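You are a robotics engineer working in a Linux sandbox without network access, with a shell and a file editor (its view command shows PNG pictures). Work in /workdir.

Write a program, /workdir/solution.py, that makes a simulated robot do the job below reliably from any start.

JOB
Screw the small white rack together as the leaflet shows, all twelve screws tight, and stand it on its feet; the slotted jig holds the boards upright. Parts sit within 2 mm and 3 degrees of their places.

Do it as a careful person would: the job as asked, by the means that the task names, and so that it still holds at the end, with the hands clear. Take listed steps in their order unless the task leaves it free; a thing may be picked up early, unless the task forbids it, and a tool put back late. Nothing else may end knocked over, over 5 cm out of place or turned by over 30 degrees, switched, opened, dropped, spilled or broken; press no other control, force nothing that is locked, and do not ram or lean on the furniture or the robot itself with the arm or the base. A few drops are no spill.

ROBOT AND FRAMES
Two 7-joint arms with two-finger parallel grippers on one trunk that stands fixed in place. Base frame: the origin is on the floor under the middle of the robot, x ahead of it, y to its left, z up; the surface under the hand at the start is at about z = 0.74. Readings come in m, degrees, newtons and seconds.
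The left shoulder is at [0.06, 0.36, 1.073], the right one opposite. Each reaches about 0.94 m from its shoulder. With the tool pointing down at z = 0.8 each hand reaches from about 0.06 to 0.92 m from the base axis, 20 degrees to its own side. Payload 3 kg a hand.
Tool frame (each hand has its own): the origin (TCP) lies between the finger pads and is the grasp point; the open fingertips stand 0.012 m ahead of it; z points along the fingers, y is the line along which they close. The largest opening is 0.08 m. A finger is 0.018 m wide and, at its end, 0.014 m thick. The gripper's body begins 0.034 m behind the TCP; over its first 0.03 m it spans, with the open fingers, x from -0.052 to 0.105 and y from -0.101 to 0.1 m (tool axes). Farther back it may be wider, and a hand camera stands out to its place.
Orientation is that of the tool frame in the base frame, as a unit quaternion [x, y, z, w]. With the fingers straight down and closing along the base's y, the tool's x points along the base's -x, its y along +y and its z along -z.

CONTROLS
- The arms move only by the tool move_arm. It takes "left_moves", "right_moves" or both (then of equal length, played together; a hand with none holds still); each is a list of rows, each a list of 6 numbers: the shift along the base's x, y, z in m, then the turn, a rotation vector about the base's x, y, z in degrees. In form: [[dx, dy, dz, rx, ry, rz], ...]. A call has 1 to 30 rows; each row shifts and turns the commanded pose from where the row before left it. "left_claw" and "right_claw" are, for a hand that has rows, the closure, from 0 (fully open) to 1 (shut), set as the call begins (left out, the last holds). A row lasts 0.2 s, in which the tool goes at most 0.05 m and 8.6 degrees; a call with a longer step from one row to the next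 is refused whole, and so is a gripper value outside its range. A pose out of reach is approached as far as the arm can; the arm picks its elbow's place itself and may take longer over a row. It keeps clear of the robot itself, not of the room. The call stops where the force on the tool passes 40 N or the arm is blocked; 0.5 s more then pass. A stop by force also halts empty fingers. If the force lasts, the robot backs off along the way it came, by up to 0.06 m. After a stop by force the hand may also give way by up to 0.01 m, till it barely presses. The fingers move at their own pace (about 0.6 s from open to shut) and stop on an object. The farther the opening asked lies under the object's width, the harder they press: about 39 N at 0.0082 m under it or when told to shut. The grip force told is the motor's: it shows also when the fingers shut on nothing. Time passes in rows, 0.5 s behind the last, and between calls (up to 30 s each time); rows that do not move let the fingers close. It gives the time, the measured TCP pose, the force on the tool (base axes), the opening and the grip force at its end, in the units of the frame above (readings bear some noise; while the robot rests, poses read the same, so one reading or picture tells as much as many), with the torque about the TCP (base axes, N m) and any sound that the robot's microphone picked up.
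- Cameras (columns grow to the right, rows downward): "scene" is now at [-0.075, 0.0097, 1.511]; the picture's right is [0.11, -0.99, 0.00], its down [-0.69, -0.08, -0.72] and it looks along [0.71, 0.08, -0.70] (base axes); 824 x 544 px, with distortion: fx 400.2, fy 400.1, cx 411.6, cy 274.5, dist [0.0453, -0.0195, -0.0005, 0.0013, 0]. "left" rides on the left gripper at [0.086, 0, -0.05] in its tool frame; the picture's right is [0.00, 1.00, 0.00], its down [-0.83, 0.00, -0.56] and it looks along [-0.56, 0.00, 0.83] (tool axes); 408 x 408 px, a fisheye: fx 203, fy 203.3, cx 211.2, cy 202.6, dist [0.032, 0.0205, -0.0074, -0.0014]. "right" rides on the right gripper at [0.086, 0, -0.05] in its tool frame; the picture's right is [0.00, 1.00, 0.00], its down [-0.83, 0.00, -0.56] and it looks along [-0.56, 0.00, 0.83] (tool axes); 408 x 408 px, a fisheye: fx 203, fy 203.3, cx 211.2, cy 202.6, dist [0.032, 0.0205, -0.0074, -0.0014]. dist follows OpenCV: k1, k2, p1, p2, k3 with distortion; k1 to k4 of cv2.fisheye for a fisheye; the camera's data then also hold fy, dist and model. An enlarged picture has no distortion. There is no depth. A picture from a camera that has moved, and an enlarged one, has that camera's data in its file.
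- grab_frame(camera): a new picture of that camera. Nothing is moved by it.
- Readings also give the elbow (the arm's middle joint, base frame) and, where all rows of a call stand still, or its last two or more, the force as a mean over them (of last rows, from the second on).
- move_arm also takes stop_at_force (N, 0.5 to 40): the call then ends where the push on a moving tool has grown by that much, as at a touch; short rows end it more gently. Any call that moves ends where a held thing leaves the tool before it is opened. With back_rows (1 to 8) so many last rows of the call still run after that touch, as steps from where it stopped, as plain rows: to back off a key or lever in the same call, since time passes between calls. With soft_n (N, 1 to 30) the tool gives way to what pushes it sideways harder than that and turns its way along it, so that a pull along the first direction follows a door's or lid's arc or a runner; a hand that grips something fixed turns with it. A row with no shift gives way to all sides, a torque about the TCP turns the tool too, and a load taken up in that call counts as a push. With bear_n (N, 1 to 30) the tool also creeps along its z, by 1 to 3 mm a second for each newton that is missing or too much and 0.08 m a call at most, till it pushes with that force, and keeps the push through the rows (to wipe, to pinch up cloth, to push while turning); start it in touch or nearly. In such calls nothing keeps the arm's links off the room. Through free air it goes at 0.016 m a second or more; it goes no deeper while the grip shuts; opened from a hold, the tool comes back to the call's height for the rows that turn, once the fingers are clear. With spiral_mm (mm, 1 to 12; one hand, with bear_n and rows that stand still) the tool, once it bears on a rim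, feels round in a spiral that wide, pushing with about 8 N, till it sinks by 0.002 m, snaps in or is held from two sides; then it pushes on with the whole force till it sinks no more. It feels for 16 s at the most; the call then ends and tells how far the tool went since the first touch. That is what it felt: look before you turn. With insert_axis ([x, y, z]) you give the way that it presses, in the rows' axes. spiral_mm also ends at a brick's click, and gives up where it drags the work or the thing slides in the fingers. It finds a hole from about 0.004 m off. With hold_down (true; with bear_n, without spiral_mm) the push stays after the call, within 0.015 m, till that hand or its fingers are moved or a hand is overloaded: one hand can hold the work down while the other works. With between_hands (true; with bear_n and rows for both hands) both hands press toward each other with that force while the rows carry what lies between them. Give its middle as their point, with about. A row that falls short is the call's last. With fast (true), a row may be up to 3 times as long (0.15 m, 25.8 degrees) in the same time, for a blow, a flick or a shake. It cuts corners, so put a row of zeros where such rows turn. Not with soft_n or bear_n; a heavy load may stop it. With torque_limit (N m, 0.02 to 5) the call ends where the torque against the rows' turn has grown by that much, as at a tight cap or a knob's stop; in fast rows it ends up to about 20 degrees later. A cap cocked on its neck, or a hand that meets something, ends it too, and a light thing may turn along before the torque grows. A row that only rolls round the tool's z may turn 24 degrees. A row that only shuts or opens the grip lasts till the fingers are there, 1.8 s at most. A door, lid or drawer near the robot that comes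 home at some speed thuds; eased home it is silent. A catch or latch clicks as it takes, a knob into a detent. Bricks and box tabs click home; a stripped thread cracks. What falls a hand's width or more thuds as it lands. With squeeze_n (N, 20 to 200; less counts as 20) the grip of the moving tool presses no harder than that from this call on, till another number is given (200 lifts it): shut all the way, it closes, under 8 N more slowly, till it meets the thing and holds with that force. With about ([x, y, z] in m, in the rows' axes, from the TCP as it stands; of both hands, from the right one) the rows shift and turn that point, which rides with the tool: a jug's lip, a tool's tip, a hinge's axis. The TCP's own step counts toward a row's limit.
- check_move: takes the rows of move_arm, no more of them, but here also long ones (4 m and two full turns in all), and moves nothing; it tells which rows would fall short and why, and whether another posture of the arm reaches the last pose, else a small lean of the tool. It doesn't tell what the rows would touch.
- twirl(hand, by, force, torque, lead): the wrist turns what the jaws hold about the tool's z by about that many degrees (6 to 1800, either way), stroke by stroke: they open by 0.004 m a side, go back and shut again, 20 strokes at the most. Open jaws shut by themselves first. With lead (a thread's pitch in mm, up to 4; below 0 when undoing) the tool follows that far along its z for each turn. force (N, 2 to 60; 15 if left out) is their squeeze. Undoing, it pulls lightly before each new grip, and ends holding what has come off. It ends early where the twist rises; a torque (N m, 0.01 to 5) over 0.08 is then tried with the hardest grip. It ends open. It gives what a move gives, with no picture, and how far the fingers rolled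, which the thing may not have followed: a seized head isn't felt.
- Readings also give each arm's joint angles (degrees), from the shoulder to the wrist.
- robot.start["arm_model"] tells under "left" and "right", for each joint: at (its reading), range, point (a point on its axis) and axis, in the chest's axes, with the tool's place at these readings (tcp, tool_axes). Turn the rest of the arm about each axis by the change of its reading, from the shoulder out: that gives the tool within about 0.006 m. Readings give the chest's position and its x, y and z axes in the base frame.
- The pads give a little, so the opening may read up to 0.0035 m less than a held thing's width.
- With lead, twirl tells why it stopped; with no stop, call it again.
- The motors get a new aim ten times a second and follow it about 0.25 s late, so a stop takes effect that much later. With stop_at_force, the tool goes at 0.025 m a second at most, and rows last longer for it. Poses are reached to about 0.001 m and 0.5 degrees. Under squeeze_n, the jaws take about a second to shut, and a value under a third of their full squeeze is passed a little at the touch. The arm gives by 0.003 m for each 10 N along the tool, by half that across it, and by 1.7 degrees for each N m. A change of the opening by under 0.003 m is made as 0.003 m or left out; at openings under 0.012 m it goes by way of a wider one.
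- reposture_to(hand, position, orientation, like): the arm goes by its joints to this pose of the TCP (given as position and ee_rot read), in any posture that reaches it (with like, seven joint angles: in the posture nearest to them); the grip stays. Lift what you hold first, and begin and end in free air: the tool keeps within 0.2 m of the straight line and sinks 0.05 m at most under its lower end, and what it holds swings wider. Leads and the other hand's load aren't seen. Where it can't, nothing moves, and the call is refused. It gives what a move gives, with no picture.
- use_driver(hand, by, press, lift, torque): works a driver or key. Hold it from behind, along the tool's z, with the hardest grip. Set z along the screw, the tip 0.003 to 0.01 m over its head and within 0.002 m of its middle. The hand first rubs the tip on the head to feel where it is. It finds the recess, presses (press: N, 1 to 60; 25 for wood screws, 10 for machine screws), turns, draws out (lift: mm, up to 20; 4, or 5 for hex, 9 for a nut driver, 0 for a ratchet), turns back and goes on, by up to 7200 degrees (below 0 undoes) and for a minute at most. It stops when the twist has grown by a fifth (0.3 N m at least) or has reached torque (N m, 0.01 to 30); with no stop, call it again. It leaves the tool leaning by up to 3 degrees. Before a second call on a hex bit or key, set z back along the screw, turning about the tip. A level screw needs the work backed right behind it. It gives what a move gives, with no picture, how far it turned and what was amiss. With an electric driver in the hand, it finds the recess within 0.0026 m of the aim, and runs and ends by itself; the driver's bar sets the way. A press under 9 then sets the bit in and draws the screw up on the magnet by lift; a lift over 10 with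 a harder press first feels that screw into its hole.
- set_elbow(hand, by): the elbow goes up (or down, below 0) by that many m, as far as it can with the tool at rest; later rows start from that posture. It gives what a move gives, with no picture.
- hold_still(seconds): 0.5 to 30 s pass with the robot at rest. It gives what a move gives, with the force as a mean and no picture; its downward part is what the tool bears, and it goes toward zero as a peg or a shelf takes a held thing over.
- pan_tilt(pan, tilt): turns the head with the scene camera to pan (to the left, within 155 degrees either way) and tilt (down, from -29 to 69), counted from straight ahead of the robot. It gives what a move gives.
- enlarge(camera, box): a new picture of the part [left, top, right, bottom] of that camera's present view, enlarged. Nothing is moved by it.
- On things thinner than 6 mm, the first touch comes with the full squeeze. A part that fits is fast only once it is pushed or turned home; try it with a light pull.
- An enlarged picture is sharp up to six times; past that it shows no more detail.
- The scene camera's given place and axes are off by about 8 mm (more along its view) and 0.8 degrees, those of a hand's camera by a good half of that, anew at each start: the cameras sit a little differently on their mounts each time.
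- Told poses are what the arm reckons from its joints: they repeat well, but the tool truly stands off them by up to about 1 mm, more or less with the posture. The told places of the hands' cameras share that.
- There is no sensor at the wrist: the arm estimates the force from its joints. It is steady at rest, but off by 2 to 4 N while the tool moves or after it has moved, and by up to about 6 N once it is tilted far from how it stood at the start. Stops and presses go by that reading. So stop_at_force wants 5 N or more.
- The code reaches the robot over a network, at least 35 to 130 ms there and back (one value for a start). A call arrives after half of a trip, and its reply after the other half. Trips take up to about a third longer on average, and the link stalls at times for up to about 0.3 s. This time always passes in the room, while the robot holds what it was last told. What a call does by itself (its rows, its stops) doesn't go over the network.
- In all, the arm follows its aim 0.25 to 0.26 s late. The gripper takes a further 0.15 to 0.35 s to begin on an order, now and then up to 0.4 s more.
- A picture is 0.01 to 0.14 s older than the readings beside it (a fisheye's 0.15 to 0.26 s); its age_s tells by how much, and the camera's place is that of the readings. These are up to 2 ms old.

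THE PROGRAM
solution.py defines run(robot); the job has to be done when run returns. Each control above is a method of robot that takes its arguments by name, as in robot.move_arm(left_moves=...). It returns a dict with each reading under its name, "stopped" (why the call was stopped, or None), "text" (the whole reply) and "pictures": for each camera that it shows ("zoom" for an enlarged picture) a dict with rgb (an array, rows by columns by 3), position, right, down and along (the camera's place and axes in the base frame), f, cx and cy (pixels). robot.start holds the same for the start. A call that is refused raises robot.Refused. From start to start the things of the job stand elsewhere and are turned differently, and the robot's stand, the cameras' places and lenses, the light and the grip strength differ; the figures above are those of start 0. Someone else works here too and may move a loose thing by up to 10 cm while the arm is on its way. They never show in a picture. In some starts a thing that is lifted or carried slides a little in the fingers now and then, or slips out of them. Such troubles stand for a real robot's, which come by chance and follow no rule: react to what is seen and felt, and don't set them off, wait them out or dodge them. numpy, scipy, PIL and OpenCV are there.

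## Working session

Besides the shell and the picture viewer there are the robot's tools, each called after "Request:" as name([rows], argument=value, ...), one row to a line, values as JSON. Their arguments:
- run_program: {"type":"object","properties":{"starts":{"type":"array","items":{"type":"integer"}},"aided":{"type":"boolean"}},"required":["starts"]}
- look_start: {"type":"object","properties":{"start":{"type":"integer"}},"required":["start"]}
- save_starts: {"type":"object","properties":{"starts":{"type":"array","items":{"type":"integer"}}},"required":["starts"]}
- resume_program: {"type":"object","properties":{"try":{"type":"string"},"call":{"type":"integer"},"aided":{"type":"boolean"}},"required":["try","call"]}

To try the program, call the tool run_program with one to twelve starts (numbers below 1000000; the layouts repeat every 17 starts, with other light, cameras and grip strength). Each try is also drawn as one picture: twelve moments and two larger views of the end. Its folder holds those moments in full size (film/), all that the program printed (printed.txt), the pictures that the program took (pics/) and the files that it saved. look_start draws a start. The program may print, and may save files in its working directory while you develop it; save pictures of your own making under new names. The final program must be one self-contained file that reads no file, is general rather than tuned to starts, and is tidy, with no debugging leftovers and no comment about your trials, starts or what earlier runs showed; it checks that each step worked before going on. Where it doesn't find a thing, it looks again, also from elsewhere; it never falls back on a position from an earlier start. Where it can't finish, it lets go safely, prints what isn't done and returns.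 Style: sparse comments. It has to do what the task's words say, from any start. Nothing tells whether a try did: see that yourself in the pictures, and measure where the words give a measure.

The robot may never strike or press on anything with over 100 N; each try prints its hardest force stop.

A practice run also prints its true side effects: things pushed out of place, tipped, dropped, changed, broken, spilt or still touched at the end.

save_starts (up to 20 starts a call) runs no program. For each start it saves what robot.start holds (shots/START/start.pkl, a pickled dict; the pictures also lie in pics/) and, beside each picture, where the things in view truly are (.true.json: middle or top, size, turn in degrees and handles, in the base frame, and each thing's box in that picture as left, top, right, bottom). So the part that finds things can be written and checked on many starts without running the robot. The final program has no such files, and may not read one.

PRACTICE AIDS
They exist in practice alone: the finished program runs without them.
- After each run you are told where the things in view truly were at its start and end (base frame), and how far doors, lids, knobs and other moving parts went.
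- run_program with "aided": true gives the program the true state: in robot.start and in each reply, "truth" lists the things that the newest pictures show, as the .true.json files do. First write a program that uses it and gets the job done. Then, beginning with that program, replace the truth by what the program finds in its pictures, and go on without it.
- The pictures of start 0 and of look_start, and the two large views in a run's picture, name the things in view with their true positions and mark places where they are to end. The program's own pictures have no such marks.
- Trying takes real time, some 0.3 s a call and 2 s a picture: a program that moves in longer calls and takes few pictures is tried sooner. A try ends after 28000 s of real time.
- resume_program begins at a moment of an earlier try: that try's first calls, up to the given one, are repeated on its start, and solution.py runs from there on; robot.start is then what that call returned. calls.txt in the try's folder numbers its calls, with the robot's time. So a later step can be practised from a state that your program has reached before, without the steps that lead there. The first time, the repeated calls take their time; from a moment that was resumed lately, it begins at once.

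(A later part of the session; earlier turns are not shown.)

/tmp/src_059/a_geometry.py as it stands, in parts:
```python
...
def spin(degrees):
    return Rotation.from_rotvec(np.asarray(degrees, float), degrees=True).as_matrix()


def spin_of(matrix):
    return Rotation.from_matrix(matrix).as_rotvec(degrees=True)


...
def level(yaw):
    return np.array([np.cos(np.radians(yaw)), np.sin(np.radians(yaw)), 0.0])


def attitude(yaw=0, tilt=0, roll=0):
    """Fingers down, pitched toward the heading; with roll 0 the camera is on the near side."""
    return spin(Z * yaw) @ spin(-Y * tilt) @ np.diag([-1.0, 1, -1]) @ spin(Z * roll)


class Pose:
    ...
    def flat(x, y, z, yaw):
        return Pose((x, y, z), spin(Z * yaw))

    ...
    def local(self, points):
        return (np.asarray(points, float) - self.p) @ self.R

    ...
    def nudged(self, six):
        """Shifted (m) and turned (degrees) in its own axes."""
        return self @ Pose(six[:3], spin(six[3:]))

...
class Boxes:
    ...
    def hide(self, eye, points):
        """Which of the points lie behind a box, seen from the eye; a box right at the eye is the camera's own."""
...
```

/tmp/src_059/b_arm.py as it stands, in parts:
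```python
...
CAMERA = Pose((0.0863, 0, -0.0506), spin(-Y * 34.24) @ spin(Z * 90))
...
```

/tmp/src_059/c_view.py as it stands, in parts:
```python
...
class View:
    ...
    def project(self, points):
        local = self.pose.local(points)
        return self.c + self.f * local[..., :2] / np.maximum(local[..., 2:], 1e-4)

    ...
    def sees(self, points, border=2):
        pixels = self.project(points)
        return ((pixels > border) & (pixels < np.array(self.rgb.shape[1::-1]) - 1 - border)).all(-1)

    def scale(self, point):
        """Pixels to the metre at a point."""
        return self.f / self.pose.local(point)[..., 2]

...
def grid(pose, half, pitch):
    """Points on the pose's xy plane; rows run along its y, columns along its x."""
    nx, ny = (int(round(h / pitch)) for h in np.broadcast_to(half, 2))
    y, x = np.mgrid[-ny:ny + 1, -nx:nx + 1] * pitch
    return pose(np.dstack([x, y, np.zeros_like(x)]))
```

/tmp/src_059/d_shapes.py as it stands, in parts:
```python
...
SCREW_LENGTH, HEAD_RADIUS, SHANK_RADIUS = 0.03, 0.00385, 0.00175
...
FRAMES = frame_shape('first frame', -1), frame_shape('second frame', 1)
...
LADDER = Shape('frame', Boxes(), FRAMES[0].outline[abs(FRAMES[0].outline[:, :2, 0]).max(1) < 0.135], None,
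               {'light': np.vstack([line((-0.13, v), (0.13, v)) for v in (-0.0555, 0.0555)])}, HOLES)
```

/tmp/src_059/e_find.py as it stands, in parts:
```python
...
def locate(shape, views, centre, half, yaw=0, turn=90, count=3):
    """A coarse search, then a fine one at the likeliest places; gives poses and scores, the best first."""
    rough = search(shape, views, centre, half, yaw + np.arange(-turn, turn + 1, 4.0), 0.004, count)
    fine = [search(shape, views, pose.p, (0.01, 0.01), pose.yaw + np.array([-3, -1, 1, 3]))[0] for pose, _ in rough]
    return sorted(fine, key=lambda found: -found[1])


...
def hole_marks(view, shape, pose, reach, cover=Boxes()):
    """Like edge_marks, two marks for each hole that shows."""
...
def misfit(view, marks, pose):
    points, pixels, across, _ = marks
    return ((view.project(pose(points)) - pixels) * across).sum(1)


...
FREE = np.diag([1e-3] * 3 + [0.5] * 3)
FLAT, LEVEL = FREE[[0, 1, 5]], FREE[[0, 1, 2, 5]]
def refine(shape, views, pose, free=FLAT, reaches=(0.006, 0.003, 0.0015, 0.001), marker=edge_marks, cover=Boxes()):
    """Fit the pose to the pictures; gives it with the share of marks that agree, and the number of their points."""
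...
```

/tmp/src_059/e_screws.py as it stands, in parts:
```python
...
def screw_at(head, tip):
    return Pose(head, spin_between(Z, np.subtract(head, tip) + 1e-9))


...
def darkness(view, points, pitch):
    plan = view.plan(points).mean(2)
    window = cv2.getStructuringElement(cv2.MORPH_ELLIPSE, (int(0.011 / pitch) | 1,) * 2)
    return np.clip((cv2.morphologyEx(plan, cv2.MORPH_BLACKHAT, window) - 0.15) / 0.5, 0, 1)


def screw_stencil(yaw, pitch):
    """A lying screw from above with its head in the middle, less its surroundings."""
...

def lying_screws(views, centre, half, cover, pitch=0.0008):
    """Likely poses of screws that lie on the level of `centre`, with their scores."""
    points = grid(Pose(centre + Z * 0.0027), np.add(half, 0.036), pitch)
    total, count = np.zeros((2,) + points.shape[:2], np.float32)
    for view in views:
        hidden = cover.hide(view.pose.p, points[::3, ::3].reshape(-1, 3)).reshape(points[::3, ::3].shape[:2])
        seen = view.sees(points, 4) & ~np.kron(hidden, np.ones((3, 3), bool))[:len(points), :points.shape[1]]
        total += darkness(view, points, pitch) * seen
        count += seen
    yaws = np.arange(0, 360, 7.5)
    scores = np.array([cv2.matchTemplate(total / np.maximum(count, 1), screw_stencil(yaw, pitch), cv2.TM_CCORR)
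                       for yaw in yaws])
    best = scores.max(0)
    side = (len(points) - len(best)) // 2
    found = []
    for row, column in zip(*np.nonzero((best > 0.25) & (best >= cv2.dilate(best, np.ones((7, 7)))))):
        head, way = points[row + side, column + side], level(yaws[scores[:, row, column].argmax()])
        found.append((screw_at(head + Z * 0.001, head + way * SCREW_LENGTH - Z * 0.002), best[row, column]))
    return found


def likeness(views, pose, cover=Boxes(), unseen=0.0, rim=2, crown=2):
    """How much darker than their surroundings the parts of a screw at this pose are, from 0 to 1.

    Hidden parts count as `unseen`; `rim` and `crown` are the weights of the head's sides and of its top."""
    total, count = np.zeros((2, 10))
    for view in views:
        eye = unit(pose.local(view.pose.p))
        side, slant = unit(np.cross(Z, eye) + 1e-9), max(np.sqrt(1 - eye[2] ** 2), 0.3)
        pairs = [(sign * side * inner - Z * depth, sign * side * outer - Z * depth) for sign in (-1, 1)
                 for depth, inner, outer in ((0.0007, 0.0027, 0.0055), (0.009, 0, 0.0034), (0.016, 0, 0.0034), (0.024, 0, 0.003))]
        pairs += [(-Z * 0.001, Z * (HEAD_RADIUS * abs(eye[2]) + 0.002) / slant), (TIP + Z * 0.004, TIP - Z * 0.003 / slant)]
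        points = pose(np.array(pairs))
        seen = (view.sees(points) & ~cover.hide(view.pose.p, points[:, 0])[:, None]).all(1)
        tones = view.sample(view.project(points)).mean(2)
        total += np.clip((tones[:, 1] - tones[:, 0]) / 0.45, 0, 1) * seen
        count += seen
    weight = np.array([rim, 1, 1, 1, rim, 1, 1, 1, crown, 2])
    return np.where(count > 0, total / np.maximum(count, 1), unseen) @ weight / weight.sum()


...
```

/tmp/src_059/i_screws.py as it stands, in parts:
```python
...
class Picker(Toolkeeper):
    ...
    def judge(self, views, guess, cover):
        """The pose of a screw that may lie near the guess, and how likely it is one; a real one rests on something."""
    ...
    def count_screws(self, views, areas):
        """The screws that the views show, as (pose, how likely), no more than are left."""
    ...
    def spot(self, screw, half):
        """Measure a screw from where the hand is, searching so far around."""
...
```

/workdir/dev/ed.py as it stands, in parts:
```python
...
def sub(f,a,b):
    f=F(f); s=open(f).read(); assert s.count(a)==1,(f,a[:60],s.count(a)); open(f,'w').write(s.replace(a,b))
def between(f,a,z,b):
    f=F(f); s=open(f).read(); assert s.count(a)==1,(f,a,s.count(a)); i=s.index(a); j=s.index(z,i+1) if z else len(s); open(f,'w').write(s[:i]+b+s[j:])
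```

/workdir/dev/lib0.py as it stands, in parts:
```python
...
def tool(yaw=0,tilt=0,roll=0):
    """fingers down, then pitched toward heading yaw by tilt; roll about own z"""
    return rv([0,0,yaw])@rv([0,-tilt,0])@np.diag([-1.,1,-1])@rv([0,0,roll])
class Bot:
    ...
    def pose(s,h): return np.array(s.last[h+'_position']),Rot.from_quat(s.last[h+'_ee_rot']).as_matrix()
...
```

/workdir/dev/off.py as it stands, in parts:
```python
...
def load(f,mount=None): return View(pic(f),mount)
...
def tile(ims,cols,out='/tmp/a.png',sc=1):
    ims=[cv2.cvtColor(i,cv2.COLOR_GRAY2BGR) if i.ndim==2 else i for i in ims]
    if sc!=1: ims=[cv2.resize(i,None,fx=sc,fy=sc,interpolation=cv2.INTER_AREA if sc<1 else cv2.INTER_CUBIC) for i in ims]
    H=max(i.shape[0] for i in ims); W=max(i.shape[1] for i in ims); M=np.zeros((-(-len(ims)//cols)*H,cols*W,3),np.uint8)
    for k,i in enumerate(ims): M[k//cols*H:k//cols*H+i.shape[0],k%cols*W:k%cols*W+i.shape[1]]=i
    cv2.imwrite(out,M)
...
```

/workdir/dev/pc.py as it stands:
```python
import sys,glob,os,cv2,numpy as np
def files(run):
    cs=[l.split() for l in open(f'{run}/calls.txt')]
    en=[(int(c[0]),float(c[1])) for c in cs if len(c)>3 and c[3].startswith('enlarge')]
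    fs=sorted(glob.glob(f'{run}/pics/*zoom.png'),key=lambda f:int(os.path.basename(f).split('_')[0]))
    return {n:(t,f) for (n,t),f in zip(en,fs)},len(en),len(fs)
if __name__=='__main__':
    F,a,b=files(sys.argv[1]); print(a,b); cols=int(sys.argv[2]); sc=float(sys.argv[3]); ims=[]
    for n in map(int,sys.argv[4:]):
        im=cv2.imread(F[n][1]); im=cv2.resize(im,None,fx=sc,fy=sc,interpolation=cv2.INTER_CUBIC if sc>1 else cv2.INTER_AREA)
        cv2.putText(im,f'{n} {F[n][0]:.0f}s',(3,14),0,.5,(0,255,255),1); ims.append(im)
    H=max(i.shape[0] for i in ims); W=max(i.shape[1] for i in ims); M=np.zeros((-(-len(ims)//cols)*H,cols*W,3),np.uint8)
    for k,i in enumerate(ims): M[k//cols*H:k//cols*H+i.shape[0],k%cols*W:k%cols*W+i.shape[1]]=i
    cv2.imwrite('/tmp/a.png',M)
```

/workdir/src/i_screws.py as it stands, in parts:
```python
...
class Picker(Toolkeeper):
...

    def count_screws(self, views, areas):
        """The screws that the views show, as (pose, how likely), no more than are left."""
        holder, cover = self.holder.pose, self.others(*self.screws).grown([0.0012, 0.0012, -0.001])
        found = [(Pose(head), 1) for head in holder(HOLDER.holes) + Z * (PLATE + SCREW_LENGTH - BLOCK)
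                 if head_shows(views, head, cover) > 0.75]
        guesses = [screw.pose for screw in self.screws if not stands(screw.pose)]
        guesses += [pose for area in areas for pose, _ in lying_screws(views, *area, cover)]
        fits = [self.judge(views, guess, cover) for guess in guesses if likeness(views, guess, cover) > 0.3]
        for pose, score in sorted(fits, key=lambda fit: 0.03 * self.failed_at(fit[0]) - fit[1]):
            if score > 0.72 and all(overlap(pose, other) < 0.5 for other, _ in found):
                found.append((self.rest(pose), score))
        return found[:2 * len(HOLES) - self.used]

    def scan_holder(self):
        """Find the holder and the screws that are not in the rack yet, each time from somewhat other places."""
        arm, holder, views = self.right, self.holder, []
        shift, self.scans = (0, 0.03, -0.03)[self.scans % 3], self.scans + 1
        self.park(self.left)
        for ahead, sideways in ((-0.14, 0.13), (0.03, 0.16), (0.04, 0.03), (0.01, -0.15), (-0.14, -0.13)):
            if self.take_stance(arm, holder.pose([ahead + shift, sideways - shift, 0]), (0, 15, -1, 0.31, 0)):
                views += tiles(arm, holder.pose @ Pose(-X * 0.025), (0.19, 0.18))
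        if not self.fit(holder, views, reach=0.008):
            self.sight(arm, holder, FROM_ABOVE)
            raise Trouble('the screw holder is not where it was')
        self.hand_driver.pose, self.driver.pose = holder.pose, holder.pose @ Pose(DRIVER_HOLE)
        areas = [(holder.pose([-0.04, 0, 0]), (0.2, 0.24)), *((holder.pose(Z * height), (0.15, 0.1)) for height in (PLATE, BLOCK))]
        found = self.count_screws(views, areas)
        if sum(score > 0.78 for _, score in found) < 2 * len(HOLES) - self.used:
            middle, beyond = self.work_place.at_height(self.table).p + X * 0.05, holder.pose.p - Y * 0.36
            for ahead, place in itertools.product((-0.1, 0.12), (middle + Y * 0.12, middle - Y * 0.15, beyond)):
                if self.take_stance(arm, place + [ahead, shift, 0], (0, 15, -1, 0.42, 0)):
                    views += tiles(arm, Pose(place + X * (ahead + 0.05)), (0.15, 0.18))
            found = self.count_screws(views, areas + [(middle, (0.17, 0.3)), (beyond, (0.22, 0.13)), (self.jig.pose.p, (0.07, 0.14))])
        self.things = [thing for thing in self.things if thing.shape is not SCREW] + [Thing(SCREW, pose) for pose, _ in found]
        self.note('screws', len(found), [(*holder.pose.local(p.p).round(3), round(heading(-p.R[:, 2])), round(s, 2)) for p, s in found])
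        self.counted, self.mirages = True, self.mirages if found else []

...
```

View /tmp/a.png

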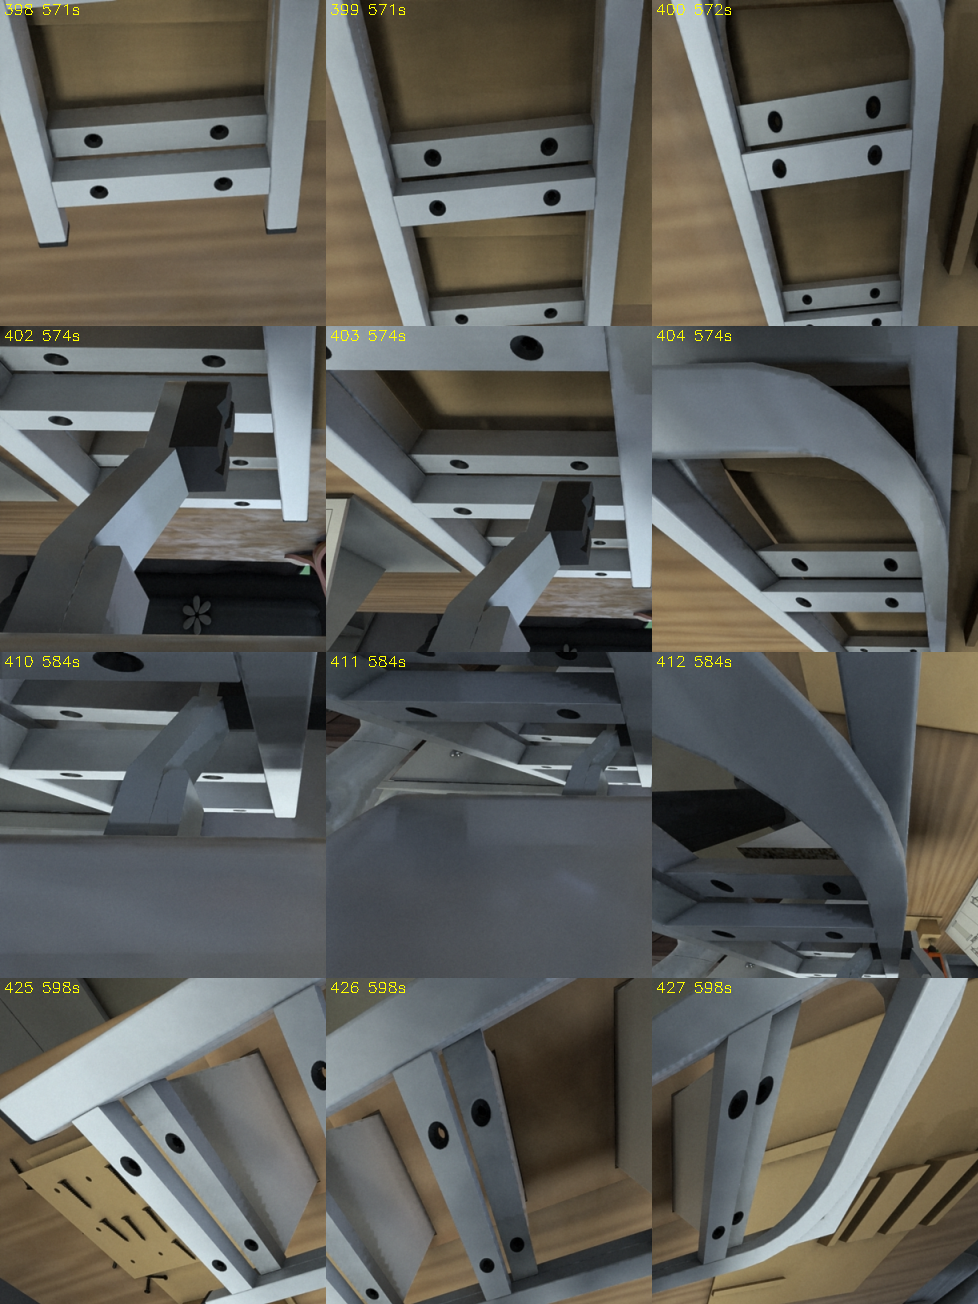

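```bash
cd /workdir; cat > /tmp/m1.py <<'EOT'
exec(open('/workdir/dev/off.py').read())
sys.path.insert(0,'/workdir/dev'); from pc import files
F,_,_=files('/workdir/runs/059_start126')
V=lambda *ns:[load(F[n][1],CAMERA) for n in ns]
def show(tag,views,pose):
    r=refine(FRAMES[0],views,pose,FLAT,(0.01,),hole_marks)[0]
    p,s,c=refine(FRAMES[0],views,r,FREE,(0.003,0.002),hole_marks); print(tag,p.p,round(p.yaw,1),s,c)
B=Pose.flat(0.896,0.262,0.772,-177)
show('B first',V(69,70,71),B)
show('B first2',V(75,76,77),B)
show('B later',V(398,399,400),B)
show('A later',V(398,399,400),B+np.array([0.017,0,0.014]))
show('A exp',V(398,399,400),B+np.array([0.0,0,0.014]))
for half in (0.04,0.13):
  print([(p.p,p.yaw,s) for p,s in locate(LADDER,V(398,399,400),B.p+Z*0.014,(half,half),B.yaw,40)])
A=Pose.flat(0.722,0.014,0.754,79)@Pose(-X*0.02)
show('A first',V(82,83,84),A); show('A hover',V(89,90,91),A); print(A.p)
v=V(89)[0]; print(A.local(v.tool.p),spin_of(v.tool.R@attitude().T))
v=V(402)[0]; print(B.local(v.tool.p),spin_of(v.tool.R@attitude().T))
EOT
python3 /tmp/m1.py; python3 dev/pc.py runs/059_start126 4 0.7 69 70 71 73 75 76 77 79 80 82 83 84 86 87 89 90
```

```text
B first [0.8994 0.2608 0.7727] -176.9 1.0 6
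B first2 [0.8989 0.2607 0.7721] -177.0 1.0 6
B later [0.8907 0.2598 0.7721] -177.6 1.0 6
A later [0.9087 0.2608 0.7864] -177.3 1.0 6
A exp [0.8907 0.2598 0.7721] -177.6 1.0 6
[(array([0.91 , 0.26 , 0.786]), np.float64(-178.0), 0.5602102875709534), (array([0.862, 0.234, 0.786]), np.float64(157.99999999999997), 0.11774079501628876), (array([0.856, 0.288, 0.786]), np.float64(158.00000000000003), 0.09655210375785828)]
[(array([0.91 , 0.26 , 0.786]), np.float64(-178.0), 0.5602102875709534), (array([0.81 , 0.256, 0.786]), np.float64(-178.0), 0.374359667301178), (array([1.01 , 0.264, 0.786]), np.float64(-178.0), 0.3681347072124481)]
A first [ 0.7215 -0.0071  0.7541] 79.8 1.0 6
A hover [ 0.7164 -0.0094  0.7547] 79.6 1.0 6
[ 0.7182 -0.0056  0.754 ]
[0.0374 0.0561 0.0422] [  -8.4534   -7.21   -100.3553]
[ 0.047  -0.0549  0.0433] [-0.1688 -9.9847  2.1913]
573 573
```

View /tmp/a.png

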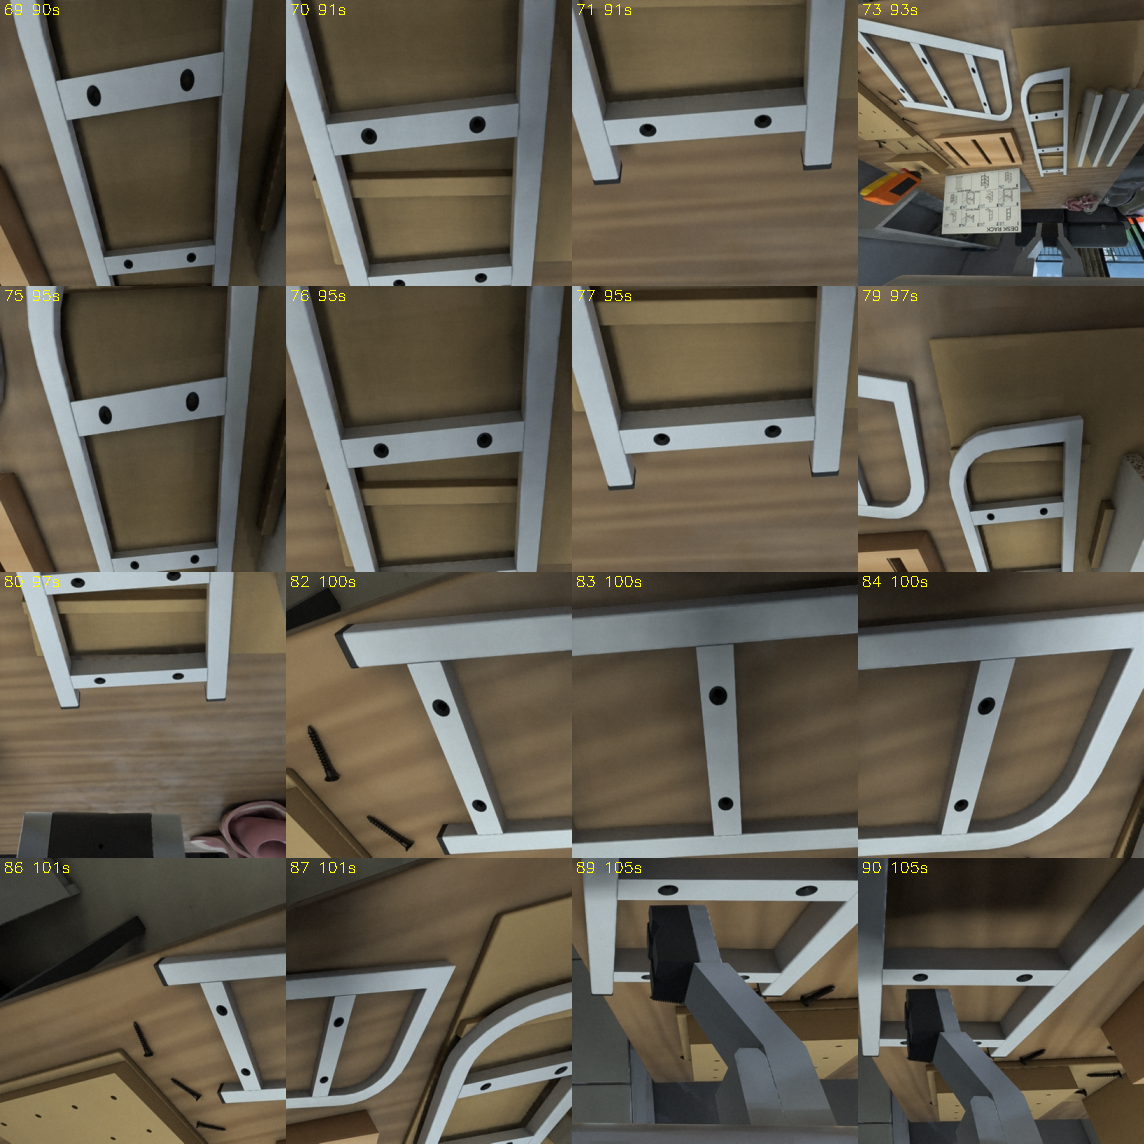

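```bash
cd /workdir/runs/059_start125 && awk '$2>1790 && $2<1990' calls.txt | awk '{printf "%s:%d:%s ", $1,$2,substr($4,1,1)}'; echo; echo; awk '$2>3860' calls.txt | awk '{printf "%s:%d:%s ", $1,$2,substr($4,1,1)}'; echo; echo;  awk '$2>1500 && $2<1570' calls.txt | awk '{printf "%s:%d:%s ", $1,$2,substr($4,1,1)}'
```

```text
1249:1793:m 1250:1793:e 1251:1795:m 1252:1795:e 1253:1796:m 1254:1798:m 1255:1799:m 1256:1800:m 1257:1801:s 1258:1803:m 1259:1804:m 1260:1809:m 1261:1810:m 1262:1815:m 1263:1817:m 1264:1818:e 1265:1818:e 1266:1818:e 1267:1819:m 1268:1819:e 1269:1820:m 1270:1822:m 1271:1823:m 1272:1824:m 1273:1826:m 1274:1829:m 1275:1830:m 1276:1832:m 1277:1832:e 1278:1832:e 1279:1832:e 1280:1833:e 1281:1834:m 1282:1834:e 1283:1835:e 1284:1835:e 1285:1835:e 1286:1837:m 1287:1837:e 1288:1837:e 1289:1837:e 1290:1837:e 1291:1839:m 1292:1839:e 1293:1839:e 1294:1840:e 1295:1840:e 1296:1842:m 1297:1842:e 1298:1842:e 1299:1842:e 1300:1842:e 1301:1861:m 1302:1861:e 1303:1861:e 1304:1862:e 1305:1862:e 1306:1864:m 1307:1864:e 1308:1864:e 1309:1864:e 1310:1864:e 1311:1868:m 1312:1868:e 1313:1868:e 1314:1868:e 1315:1868:e 1316:1873:m 1317:1873:e 1318:1873:e 1319:1873:e 1320:1873:e 1321:1876:m 1322:1876:e 1323:1876:e 1324:1876:e 1325:1876:e 1326:1880:m 1327:1880:e 1328:1880:e 1329:1880:e 1330:1881:e 1331:1914:m 1332:1917:m 1333:1918:s 1334:1921:m 1335:1921:e 1336:1921:e 1337:1921:e 1338:1922:e 1339:1923:m 1340:1924:e 1341:1924:e 1342:1924:e 1343:1924:e 1344:1926:m 1345:1926:e 1346:1926:e 1347:1926:e 1348:1926:e 1349:1928:m 1350:1928:e 1351:1928:e 1352:1929:e 1353:1929:e 1354:1931:m 1355:1931:e 1356:1931:e 1357:1931:e 1358:1931:e 1359:1948:m 1360:1949:e 1361:1949:e 1362:1949:e 1363:1949:e 1364:1951:m 1365:1951:e 1366:1951:e 1367:1952:e 1368:1952:e 1369:1955:m 1370:1955:e 1371:1955:e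 1372:1956:e 1373:1956:e 1374:1960:m 1375:1960:e 1376:1960:e 1377:1961:e 1378:1961:e 1379:1963:m 1380:1963:e 1381:1963:e 1382:1963:e 1383:1963:e 1384:1967:m 1385:1967:e 1386:1967:e 1387:1967:e 1388:1967:e 

2671:3861:m 2672:3862:e 2673:3862:e 2674:3862:e 2675:3862:e 2676:3864:m 2677:3864:e 2678:3864:e 2679:3865:e 2680:3865:e 2681:3868:m 2682:3868:e 2683:3869:e 2684:3869:e 2685:3869:e 2686:3900:m 2687:3903:m 2688:3903:e 2689:3904:e 2690:3904:e 2691:3904:e 2692:3906:m 2693:3906:e 2694:3906:e 2695:3906:e 2696:3906:e 2697:3907:s 2698:3909:m 2699:3909:e 2700:3909:e 2701:3909:e 2702:3909:e 2703:3911:m 2704:3911:e 2705:3912:e 2706:3912:e 2707:3912:e 2708:3914:m 2709:3914:e 2710:3914:e 2711:3914:e 2712:3914:e 2713:3932:m 2714:3932:e 2715:3933:e 2716:3933:e 2717:3933:e 2718:3934:s 2719:3936:m 2720:3936:e 2721:3937:e 2722:3937:e 2723:3937:e 2724:3940:m 2725:3940:e 2726:3941:e 2727:3941:e 2728:3941:e 2729:3945:m 2730:3947:m 2731:3947:e 2732:3947:e 2733:3947:e 2734:3947:e 2735:3949:m 2736:3949:e 2737:3950:e 2738:3950:e 2739:3950:e 2740:3953:m 2741:3953:e 2742:3954:e 2743:3954:e 2744:3954:e 2745:3987:m 2746:3990:m 2747:3993:m 2748:3993:e 2749:3993:e 2750:3994:e 2751:3994:e 2752:3996:m 2753:3996:e 2754:3996:e 2755:3996:e 2756:3996:e 2757:3998:m 2758:3998:e 2759:3998:e 2760:3998:e 2761:3998:e 2762:4000:m 2763:4000:e 2764:4001:e 2765:4001:e 2766:4001:e 2767:4003:m 2768:4003:e 2769:4003:e 2770:4003:e 2771:4003:e 2772:4021:m 2773:4023:m 2774:4023:e 2775:4023:e 2776:4023:e 2777:4023:e 2778:4024:s 2779:4026:m 2780:4026:e 2781:4027:e 2782:4027:e 2783:4027:e 2784:4030:m 2785:4030:e 2786:4031:e 2787:4031:e 2788:4031:e 2789:4035:m 2790:4035:e 2791:4036:e 2792:4036:e 2793:4036:e 2794:4038:m 2795:4038:e 2796:4038:e 2797:4039:e 2798:4039:e 2799:4042:m 2800:4042:e 2801:4042:e 2802:4042:e 2803:4043:e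 2804:4076:m 2805:4076:e 2806:4079:m 2807:4084:r 2808:4086:m 2809:4087:m 2810:4087:e 2811:4089:m 2812:4092:m 

1061:1500:m 1062:1501:m 1063:1503:m 1064:1504:s 1065:1510:m 1066:1511:m 1067:1512:m 1068:1517:m 1069:1518:m 1070:1522:m 1071:1523:m 1072:1523:e 1073:1523:e 1074:1523:e 1075:1525:m 1076:1525:e 1077:1526:m 1078:1528:m 1079:1529:m 1080:1531:m 1081:1532:m 1082:1533:s 1083:1539:m 1084:1541:m 1085:1542:m 1086:1545:m 1087:1550:m 1088:1551:e 1089:1551:e 1090:1551:e 1091:1551:e 1092:1553:m 1093:1553:e 1094:1553:e 1095:1553:e 1096:1553:e 1097:1555:m 1098:1555:e 1099:1555:e 1100:1555:e 1101:1555:e 1102:1558:m 1103:1558:e 1104:1558:e 1105:1558:e 1106:1558:e 1107:1560:m 1108:1560:e 1109:1560:e 1110:1560:e 1111:1560:e 
```

```bash
cd /workdir; cat > dev/spot.py <<'EOT'
# spot.py run x y z half first last [max] : crops round a point from the pictures of calls first..last
exec(open('/workdir/dev/off.py').read())
sys.path.insert(0,'/workdir/dev'); from pc import files
F,_,_=files(sys.argv[1]); p=np.array(list(map(float,sys.argv[2:5]))); half=float(sys.argv[5]); ims=[]
for n in sorted(F):
    if not int(sys.argv[6])<=n<=int(sys.argv[7]): continue
    v=load(F[n][1])
    if not v.sees(p,15) or v.pose.local(p)[2]<0.02: continue
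    c=v.project(p); r=int(half*v.scale(p))
    im=cv2.getRectSubPix(v.rgb[:,:,::-1].copy(),(2*r,2*r),tuple(map(float,c))); im=cv2.resize(im,(280,280),interpolation=cv2.INTER_CUBIC)
    cv2.putText(im,f'{n} {F[n][0]:.0f}s',(3,14),0,.5,(0,255,255),1); ims.append(im)
m=int(sys.argv[8]) if len(sys.argv)>8 else 12
print(len(ims)); ims=[ims[int(k)] for k in np.unique(np.linspace(0,len(ims)-1,m).round())]
tile(ims,4)
EOT
python3 dev/spot.py runs/059_start125 0.633 -0.241 0.754 0.04 2745 2812 12
```

```text
8
```

View /tmp/a.png

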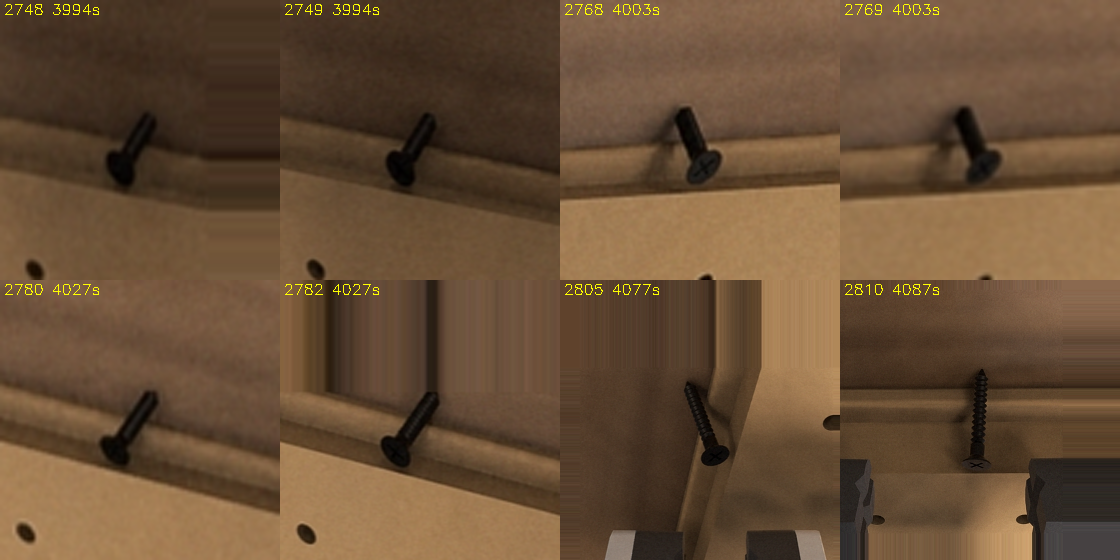

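```bash
cd /workdir; python3 dev/spot.py runs/059_start125 0.633 -0.241 0.754 0.07 1 1250 16
```

```text
57
```

View /tmp/a.png

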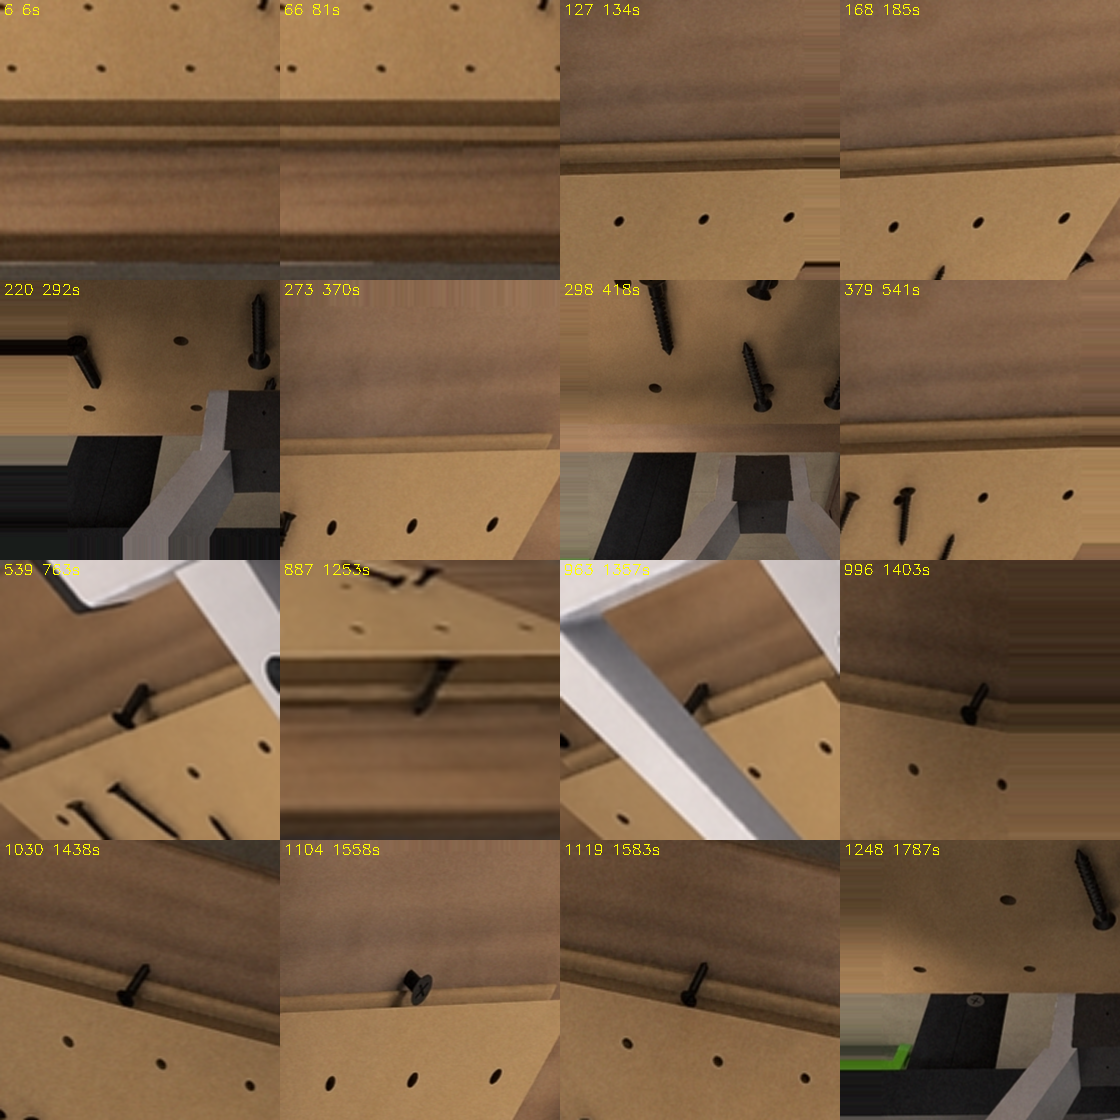

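```bash
cd /workdir; cat > /tmp/e2.py <<'EOT'
exec(open('/workdir/dev/ed.py').read())
between('e_s','def lying_screws(','def likeness(','''def shade(views, points, cover, pitch):
    """The mean darkness at a grid of points, in the views that see them."""
    total, count = np.zeros((2,) + points.shape[:2], np.float32)
    for view in views:
        hidden = cover.hide(view.pose.p, points[::3, ::3].reshape(-1, 3)).reshape(points[::3, ::3].shape[:2])
        seen = view.sees(points, 4) & ~np.kron(hidden, np.ones((3, 3), bool))[:len(points), :points.shape[1]]
        total += darkness(view, points, pitch) * seen
        count += seen
    return total / np.maximum(count, 1)


def lying_screws(views, centre, half, cover, pitch=0.0008):
    """Likely poses of screws that lie on the level of `centre`, with their scores."""
    points = grid(Pose(centre + Z * 0.0027), np.add(half, 0.036), pitch)
    dark, yaws = shade(views, points, cover, pitch), np.arange(0, 360, 7.5)
    scores = np.array([cv2.matchTemplate(dark, screw_stencil(yaw, pitch), cv2.TM_CCORR) for yaw in yaws])
    best = scores.max(0)
    side = (len(points) - len(best)) // 2
    found = []
    for row, column in zip(*np.nonzero((best > 0.25) & (best >= cv2.dilate(best, np.ones((7, 7)))))):
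        head, way = points[row + side, column + side], level(yaws[scores[:, row, column].argmax()])
        found.append((screw_at(head + Z * 0.001, head + way * SCREW_LENGTH - Z * 0.002), best[row, column]))
    return found


def leaning_screws(views, centre, half, cover, height=0.012, pitch=0.001):
    """Likely poses of screws that lean steeply from the level of `centre`: all views show them dark well above it."""
    points = grid(Pose(centre + Z * height), half, pitch)
    dark = cv2.GaussianBlur(shade(views, points, cover, pitch), (0, 0), 1)
    peaks = (dark > 0.7) & (dark >= cv2.dilate(dark, np.ones((15, 15))))
    ways = [spin(Z * yaw) @ spin(-Y * slope) @ X for yaw in range(0, 360, 20) for slope in (35, 50, 65, 78)]
    for point in points[peaks][np.argsort(-dark[peaks])[:4]]:
        near = [view for view in views if view.sees(point)]
        spines = [point + np.outer(np.array([0, SCREW_LENGTH]) - (height - 0.001) / way[2], way) for way in ways]
        poses = [screw_at(*spine[::order]) for spine in spines for order in (1, -1)]
        yield from sorted(poses, key=lambda pose: -likeness(near, pose))[:2]


''')
sub('i_s','''    def count_screws(self, views, areas):''','''    def count_screws(self, views, areas, steep=()):''')
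sub('i_s','''        fits = [self.judge(views, guess''','''        guesses += [pose for area in steep for pose in leaning_screws(views, *area, cover)]
        fits = [self.judge(views, guess''')
sub('i_s','''            found = self.count_screws(views, areas + [(middle, (0.17, 0.3)), (beyond, (0.22, 0.13)), (self.jig.pose.p, (0.07, 0.14))])
''','''            wider = [(middle, (0.17, 0.3)), (beyond, (0.22, 0.13)), (self.jig.pose.p, (0.07, 0.14))]
            found = self.count_screws(views, areas + wider, [(holder.pose.p, (0.18, 0.13)), areas[1]])
''')
EOT
cat dev/ed.py; python3 /tmp/e2.py; grep -n "def likeness" -B3 src/e_screws.py
cat > dev/recal.py <<'EOT'
# offline camera mount of a final-build run, from its calibration pictures
sys.path.insert(0,'/workdir/dev'); from pc import files
def recal(run,frame,first,last):
    F,_,_=files(run); views=[load(F[n][1],CAMERA) for n in F if first<=n<=last]
    views=[v for v in views if 0.15<v.pose.p[2]-0.754<0.45]
    frame=locate(LADDER,views[:1],frame.p,(0.05,0.05),frame.yaw,8)[0][0]
    seen=[(v,m) for v in views if (m:=hole_marks(v,FRAMES[0],frame,0.018))]; units=np.array([1e-3]*3+[0.1]*3)
    def errors(c):
        for v,_ in seen: v.pose=v.tool@CAMERA.nudged(c[:6]*units)
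        mv=frame.nudged(c[6:]*units)
        return np.r_[np.concatenate([misfit(v,m,mv) for v,m in seen])*1e3,c[:6]*0.01,c[9:11]*0.05,[(mv.p[2]-0.754)*1e3]*8]
    fit=least_squares(errors,np.zeros(12),loss='soft_l1',f_scale=0.2); print('recal',len(seen),np.percentile(abs(fit.fun),85),fit.x[:6])
    return CAMERA.nudged(fit.x[:6]*units)
EOT
awk '$2<85' runs/059_start125/calls.txt | awk '{printf "%s:%d:%s ", $1,$2,substr($4,1,1)}'; ls runs | grep -E "058|057" | tr '\n' ' '; cat dev/fake.py
```

```text
import glob
def F(f): return glob.glob(f'/workdir/src/{f}*.py')[0]
def sub(f,a,b):
    f=F(f); s=open(f).read(); assert s.count(a)==1,(f,a[:60],s.count(a)); open(f,'w').write(s.replace(a,b))
def between(f,a,z,b):
    f=F(f); s=open(f).read(); assert s.count(a)==1,(f,a,s.count(a)); i=s.index(a); j=s.index(z,i+1) if z else len(s); open(f,'w').write(s[:i]+b+s[j:])
86-        yield from sorted(poses, key=lambda pose: -likeness(near, pose))[:2]
87-
88-
89:def likeness(views, pose, cover=Boxes(), unseen=0.0, rim=2, crown=2):
1:1:p 2:1:g 3:4:m 4:5:m 5:5:e 6:6:e 7:12:m 8:12:e 9:13:m 10:14:e 11:16:m 12:17:m 13:17:e 14:20:m 15:20:e 16:22:m 17:23:e 18:24:s 19:26:m 20:26:e 21:28:m 22:28:e 23:30:m 24:30:e 25:32:m 26:32:e 27:34:m 28:35:m 29:37:m 30:37:e 31:38:m 32:39:s 33:42:m 34:42:e 35:43:e 36:48:m 37:48:e 38:49:s 39:51:m 40:51:e 41:52:s 42:54:m 43:54:e 44:55:s 45:58:m 46:58:e 47:60:m 48:61:e 49:63:m 50:63:e 51:65:m 52:65:e 53:67:m 54:67:e 55:68:m 56:69:e 57:70:s 58:72:m 59:73:m 60:75:m 61:75:e 62:76:m 63:80:m 64:80:e 65:80:e 66:80:e 058_start104 058_start105 058_start106 058_start107 058_start108 058_start109 058_start110 058_start111 058_start112 058_start113 058_start114 058_start94 exec(open('/workdir/dev/off.py').read())
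Bench.note=lambda s,*a:print('   ',*[str(x)[:70] for x in a])
class Fake:
    """kinematic stand-in, for smoke tests only"""
    class Refused(Exception): pass
    def __init__(s,j):
        s.j=j; s.st=dict(j.state); s.pose={a.side:a.told for a in(j.left,j.right)}; s.next_width=[]; s.stop=None; s.n=0; s.log=[]
        for a in(j.left,j.right): a.offset=np.zeros(3); s.put(a.side,s.pose[a.side])
        j.state=dict(s.st)
    def put(s,side,p,q=None):
        a=getattr(s.j,side); s.pose[side]=p
        s.st[side+'_position']=p.p.tolist(); s.st[side+'_ee_rot']=Rotation.from_matrix(p.R).as_quat().tolist()
        if q is None:
            old=np.array(s.st[side+'_joint angles']); q=a.links.easy(p,0) if abs(old[4])<85 else None
            if q is None: q=a.links.nearest(p,old)
        if q is None: print('UNREACHABLE',side,p.p)
        else: s.st[side+'_joint angles']=list(q)
    def reply(s,stopped=None): return dict(s.st,stopped=stopped)
    def move_arm(s,**k):
        side='left' if 'left_moves' in k else 'right'; p=s.pose[side]; stopped=None
        for r in k[side+'_moves']:
            assert np.linalg.norm(r[:3])<=0.05 and np.linalg.norm(r[3:])<=8.6,r
            n=Pose(p.p+r[:3],spin(r[3:])@p.R)
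            if 'stop_at_force' in k and s.stop and s.stop(side,n): stopped='touch'; break
            p=n
        s.put(side,p); s.st['t']+=0.2*len(k[side+'_moves'])+0.5
        if side+'_claw' in k:
            w=(1-k[side+'_claw'])*0.08
            s.st[side+'_grip_width']=max(w,s.next_width.pop(0)) if w==0 and s.next_width else w
        return s.reply(stopped)
    def set_elbow(s,**k): return s.reply()
    def reposture_to(s,hand,position,orientation,like):
        print('    reposture',np.round(like)); s.put(hand,Pose(position,Rotation.from_quat(orientation).as_matrix()),like); return s.reply()
    def enlarge(s,camera,box):
        c=s.pose[camera]@CAMERA if camera!='scene' else Pose((0,0,1.5),attitude(0,45,90))
        return dict(pictures=dict(zoom=dict(rgb=np.full((408,408,3),128,np.uint8),f=600,cx=204,cy=204,position=c.p,right=c.R[:,0],down=c.R[:,1],along=c.R[:,2])))
def fake(f):
    j=ck(f); j.robot=Fake(j); j.left.aim,j.right.aim=j.left.told,j.right.told
    for a in(j.left,j.right): a.__dict__.setdefault('taken',Pose()); a.__dict__.setdefault('given',CAMERA)
    for k,v in dict(proven_grip=DRIVER_GRIP.inverse(),sweeps=0,offered=False,mirages=[],frame_moved=False).items(): j.__dict__.setdefault(k,v)
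    return j
_measure=Workshop.measure
def measure(self,thing,pose,views,free,reach,*a,**k):
    _measure(self,thing,pose,views,free,reach,*a,**k); return 100,pose
Workshop.measure=measure
```

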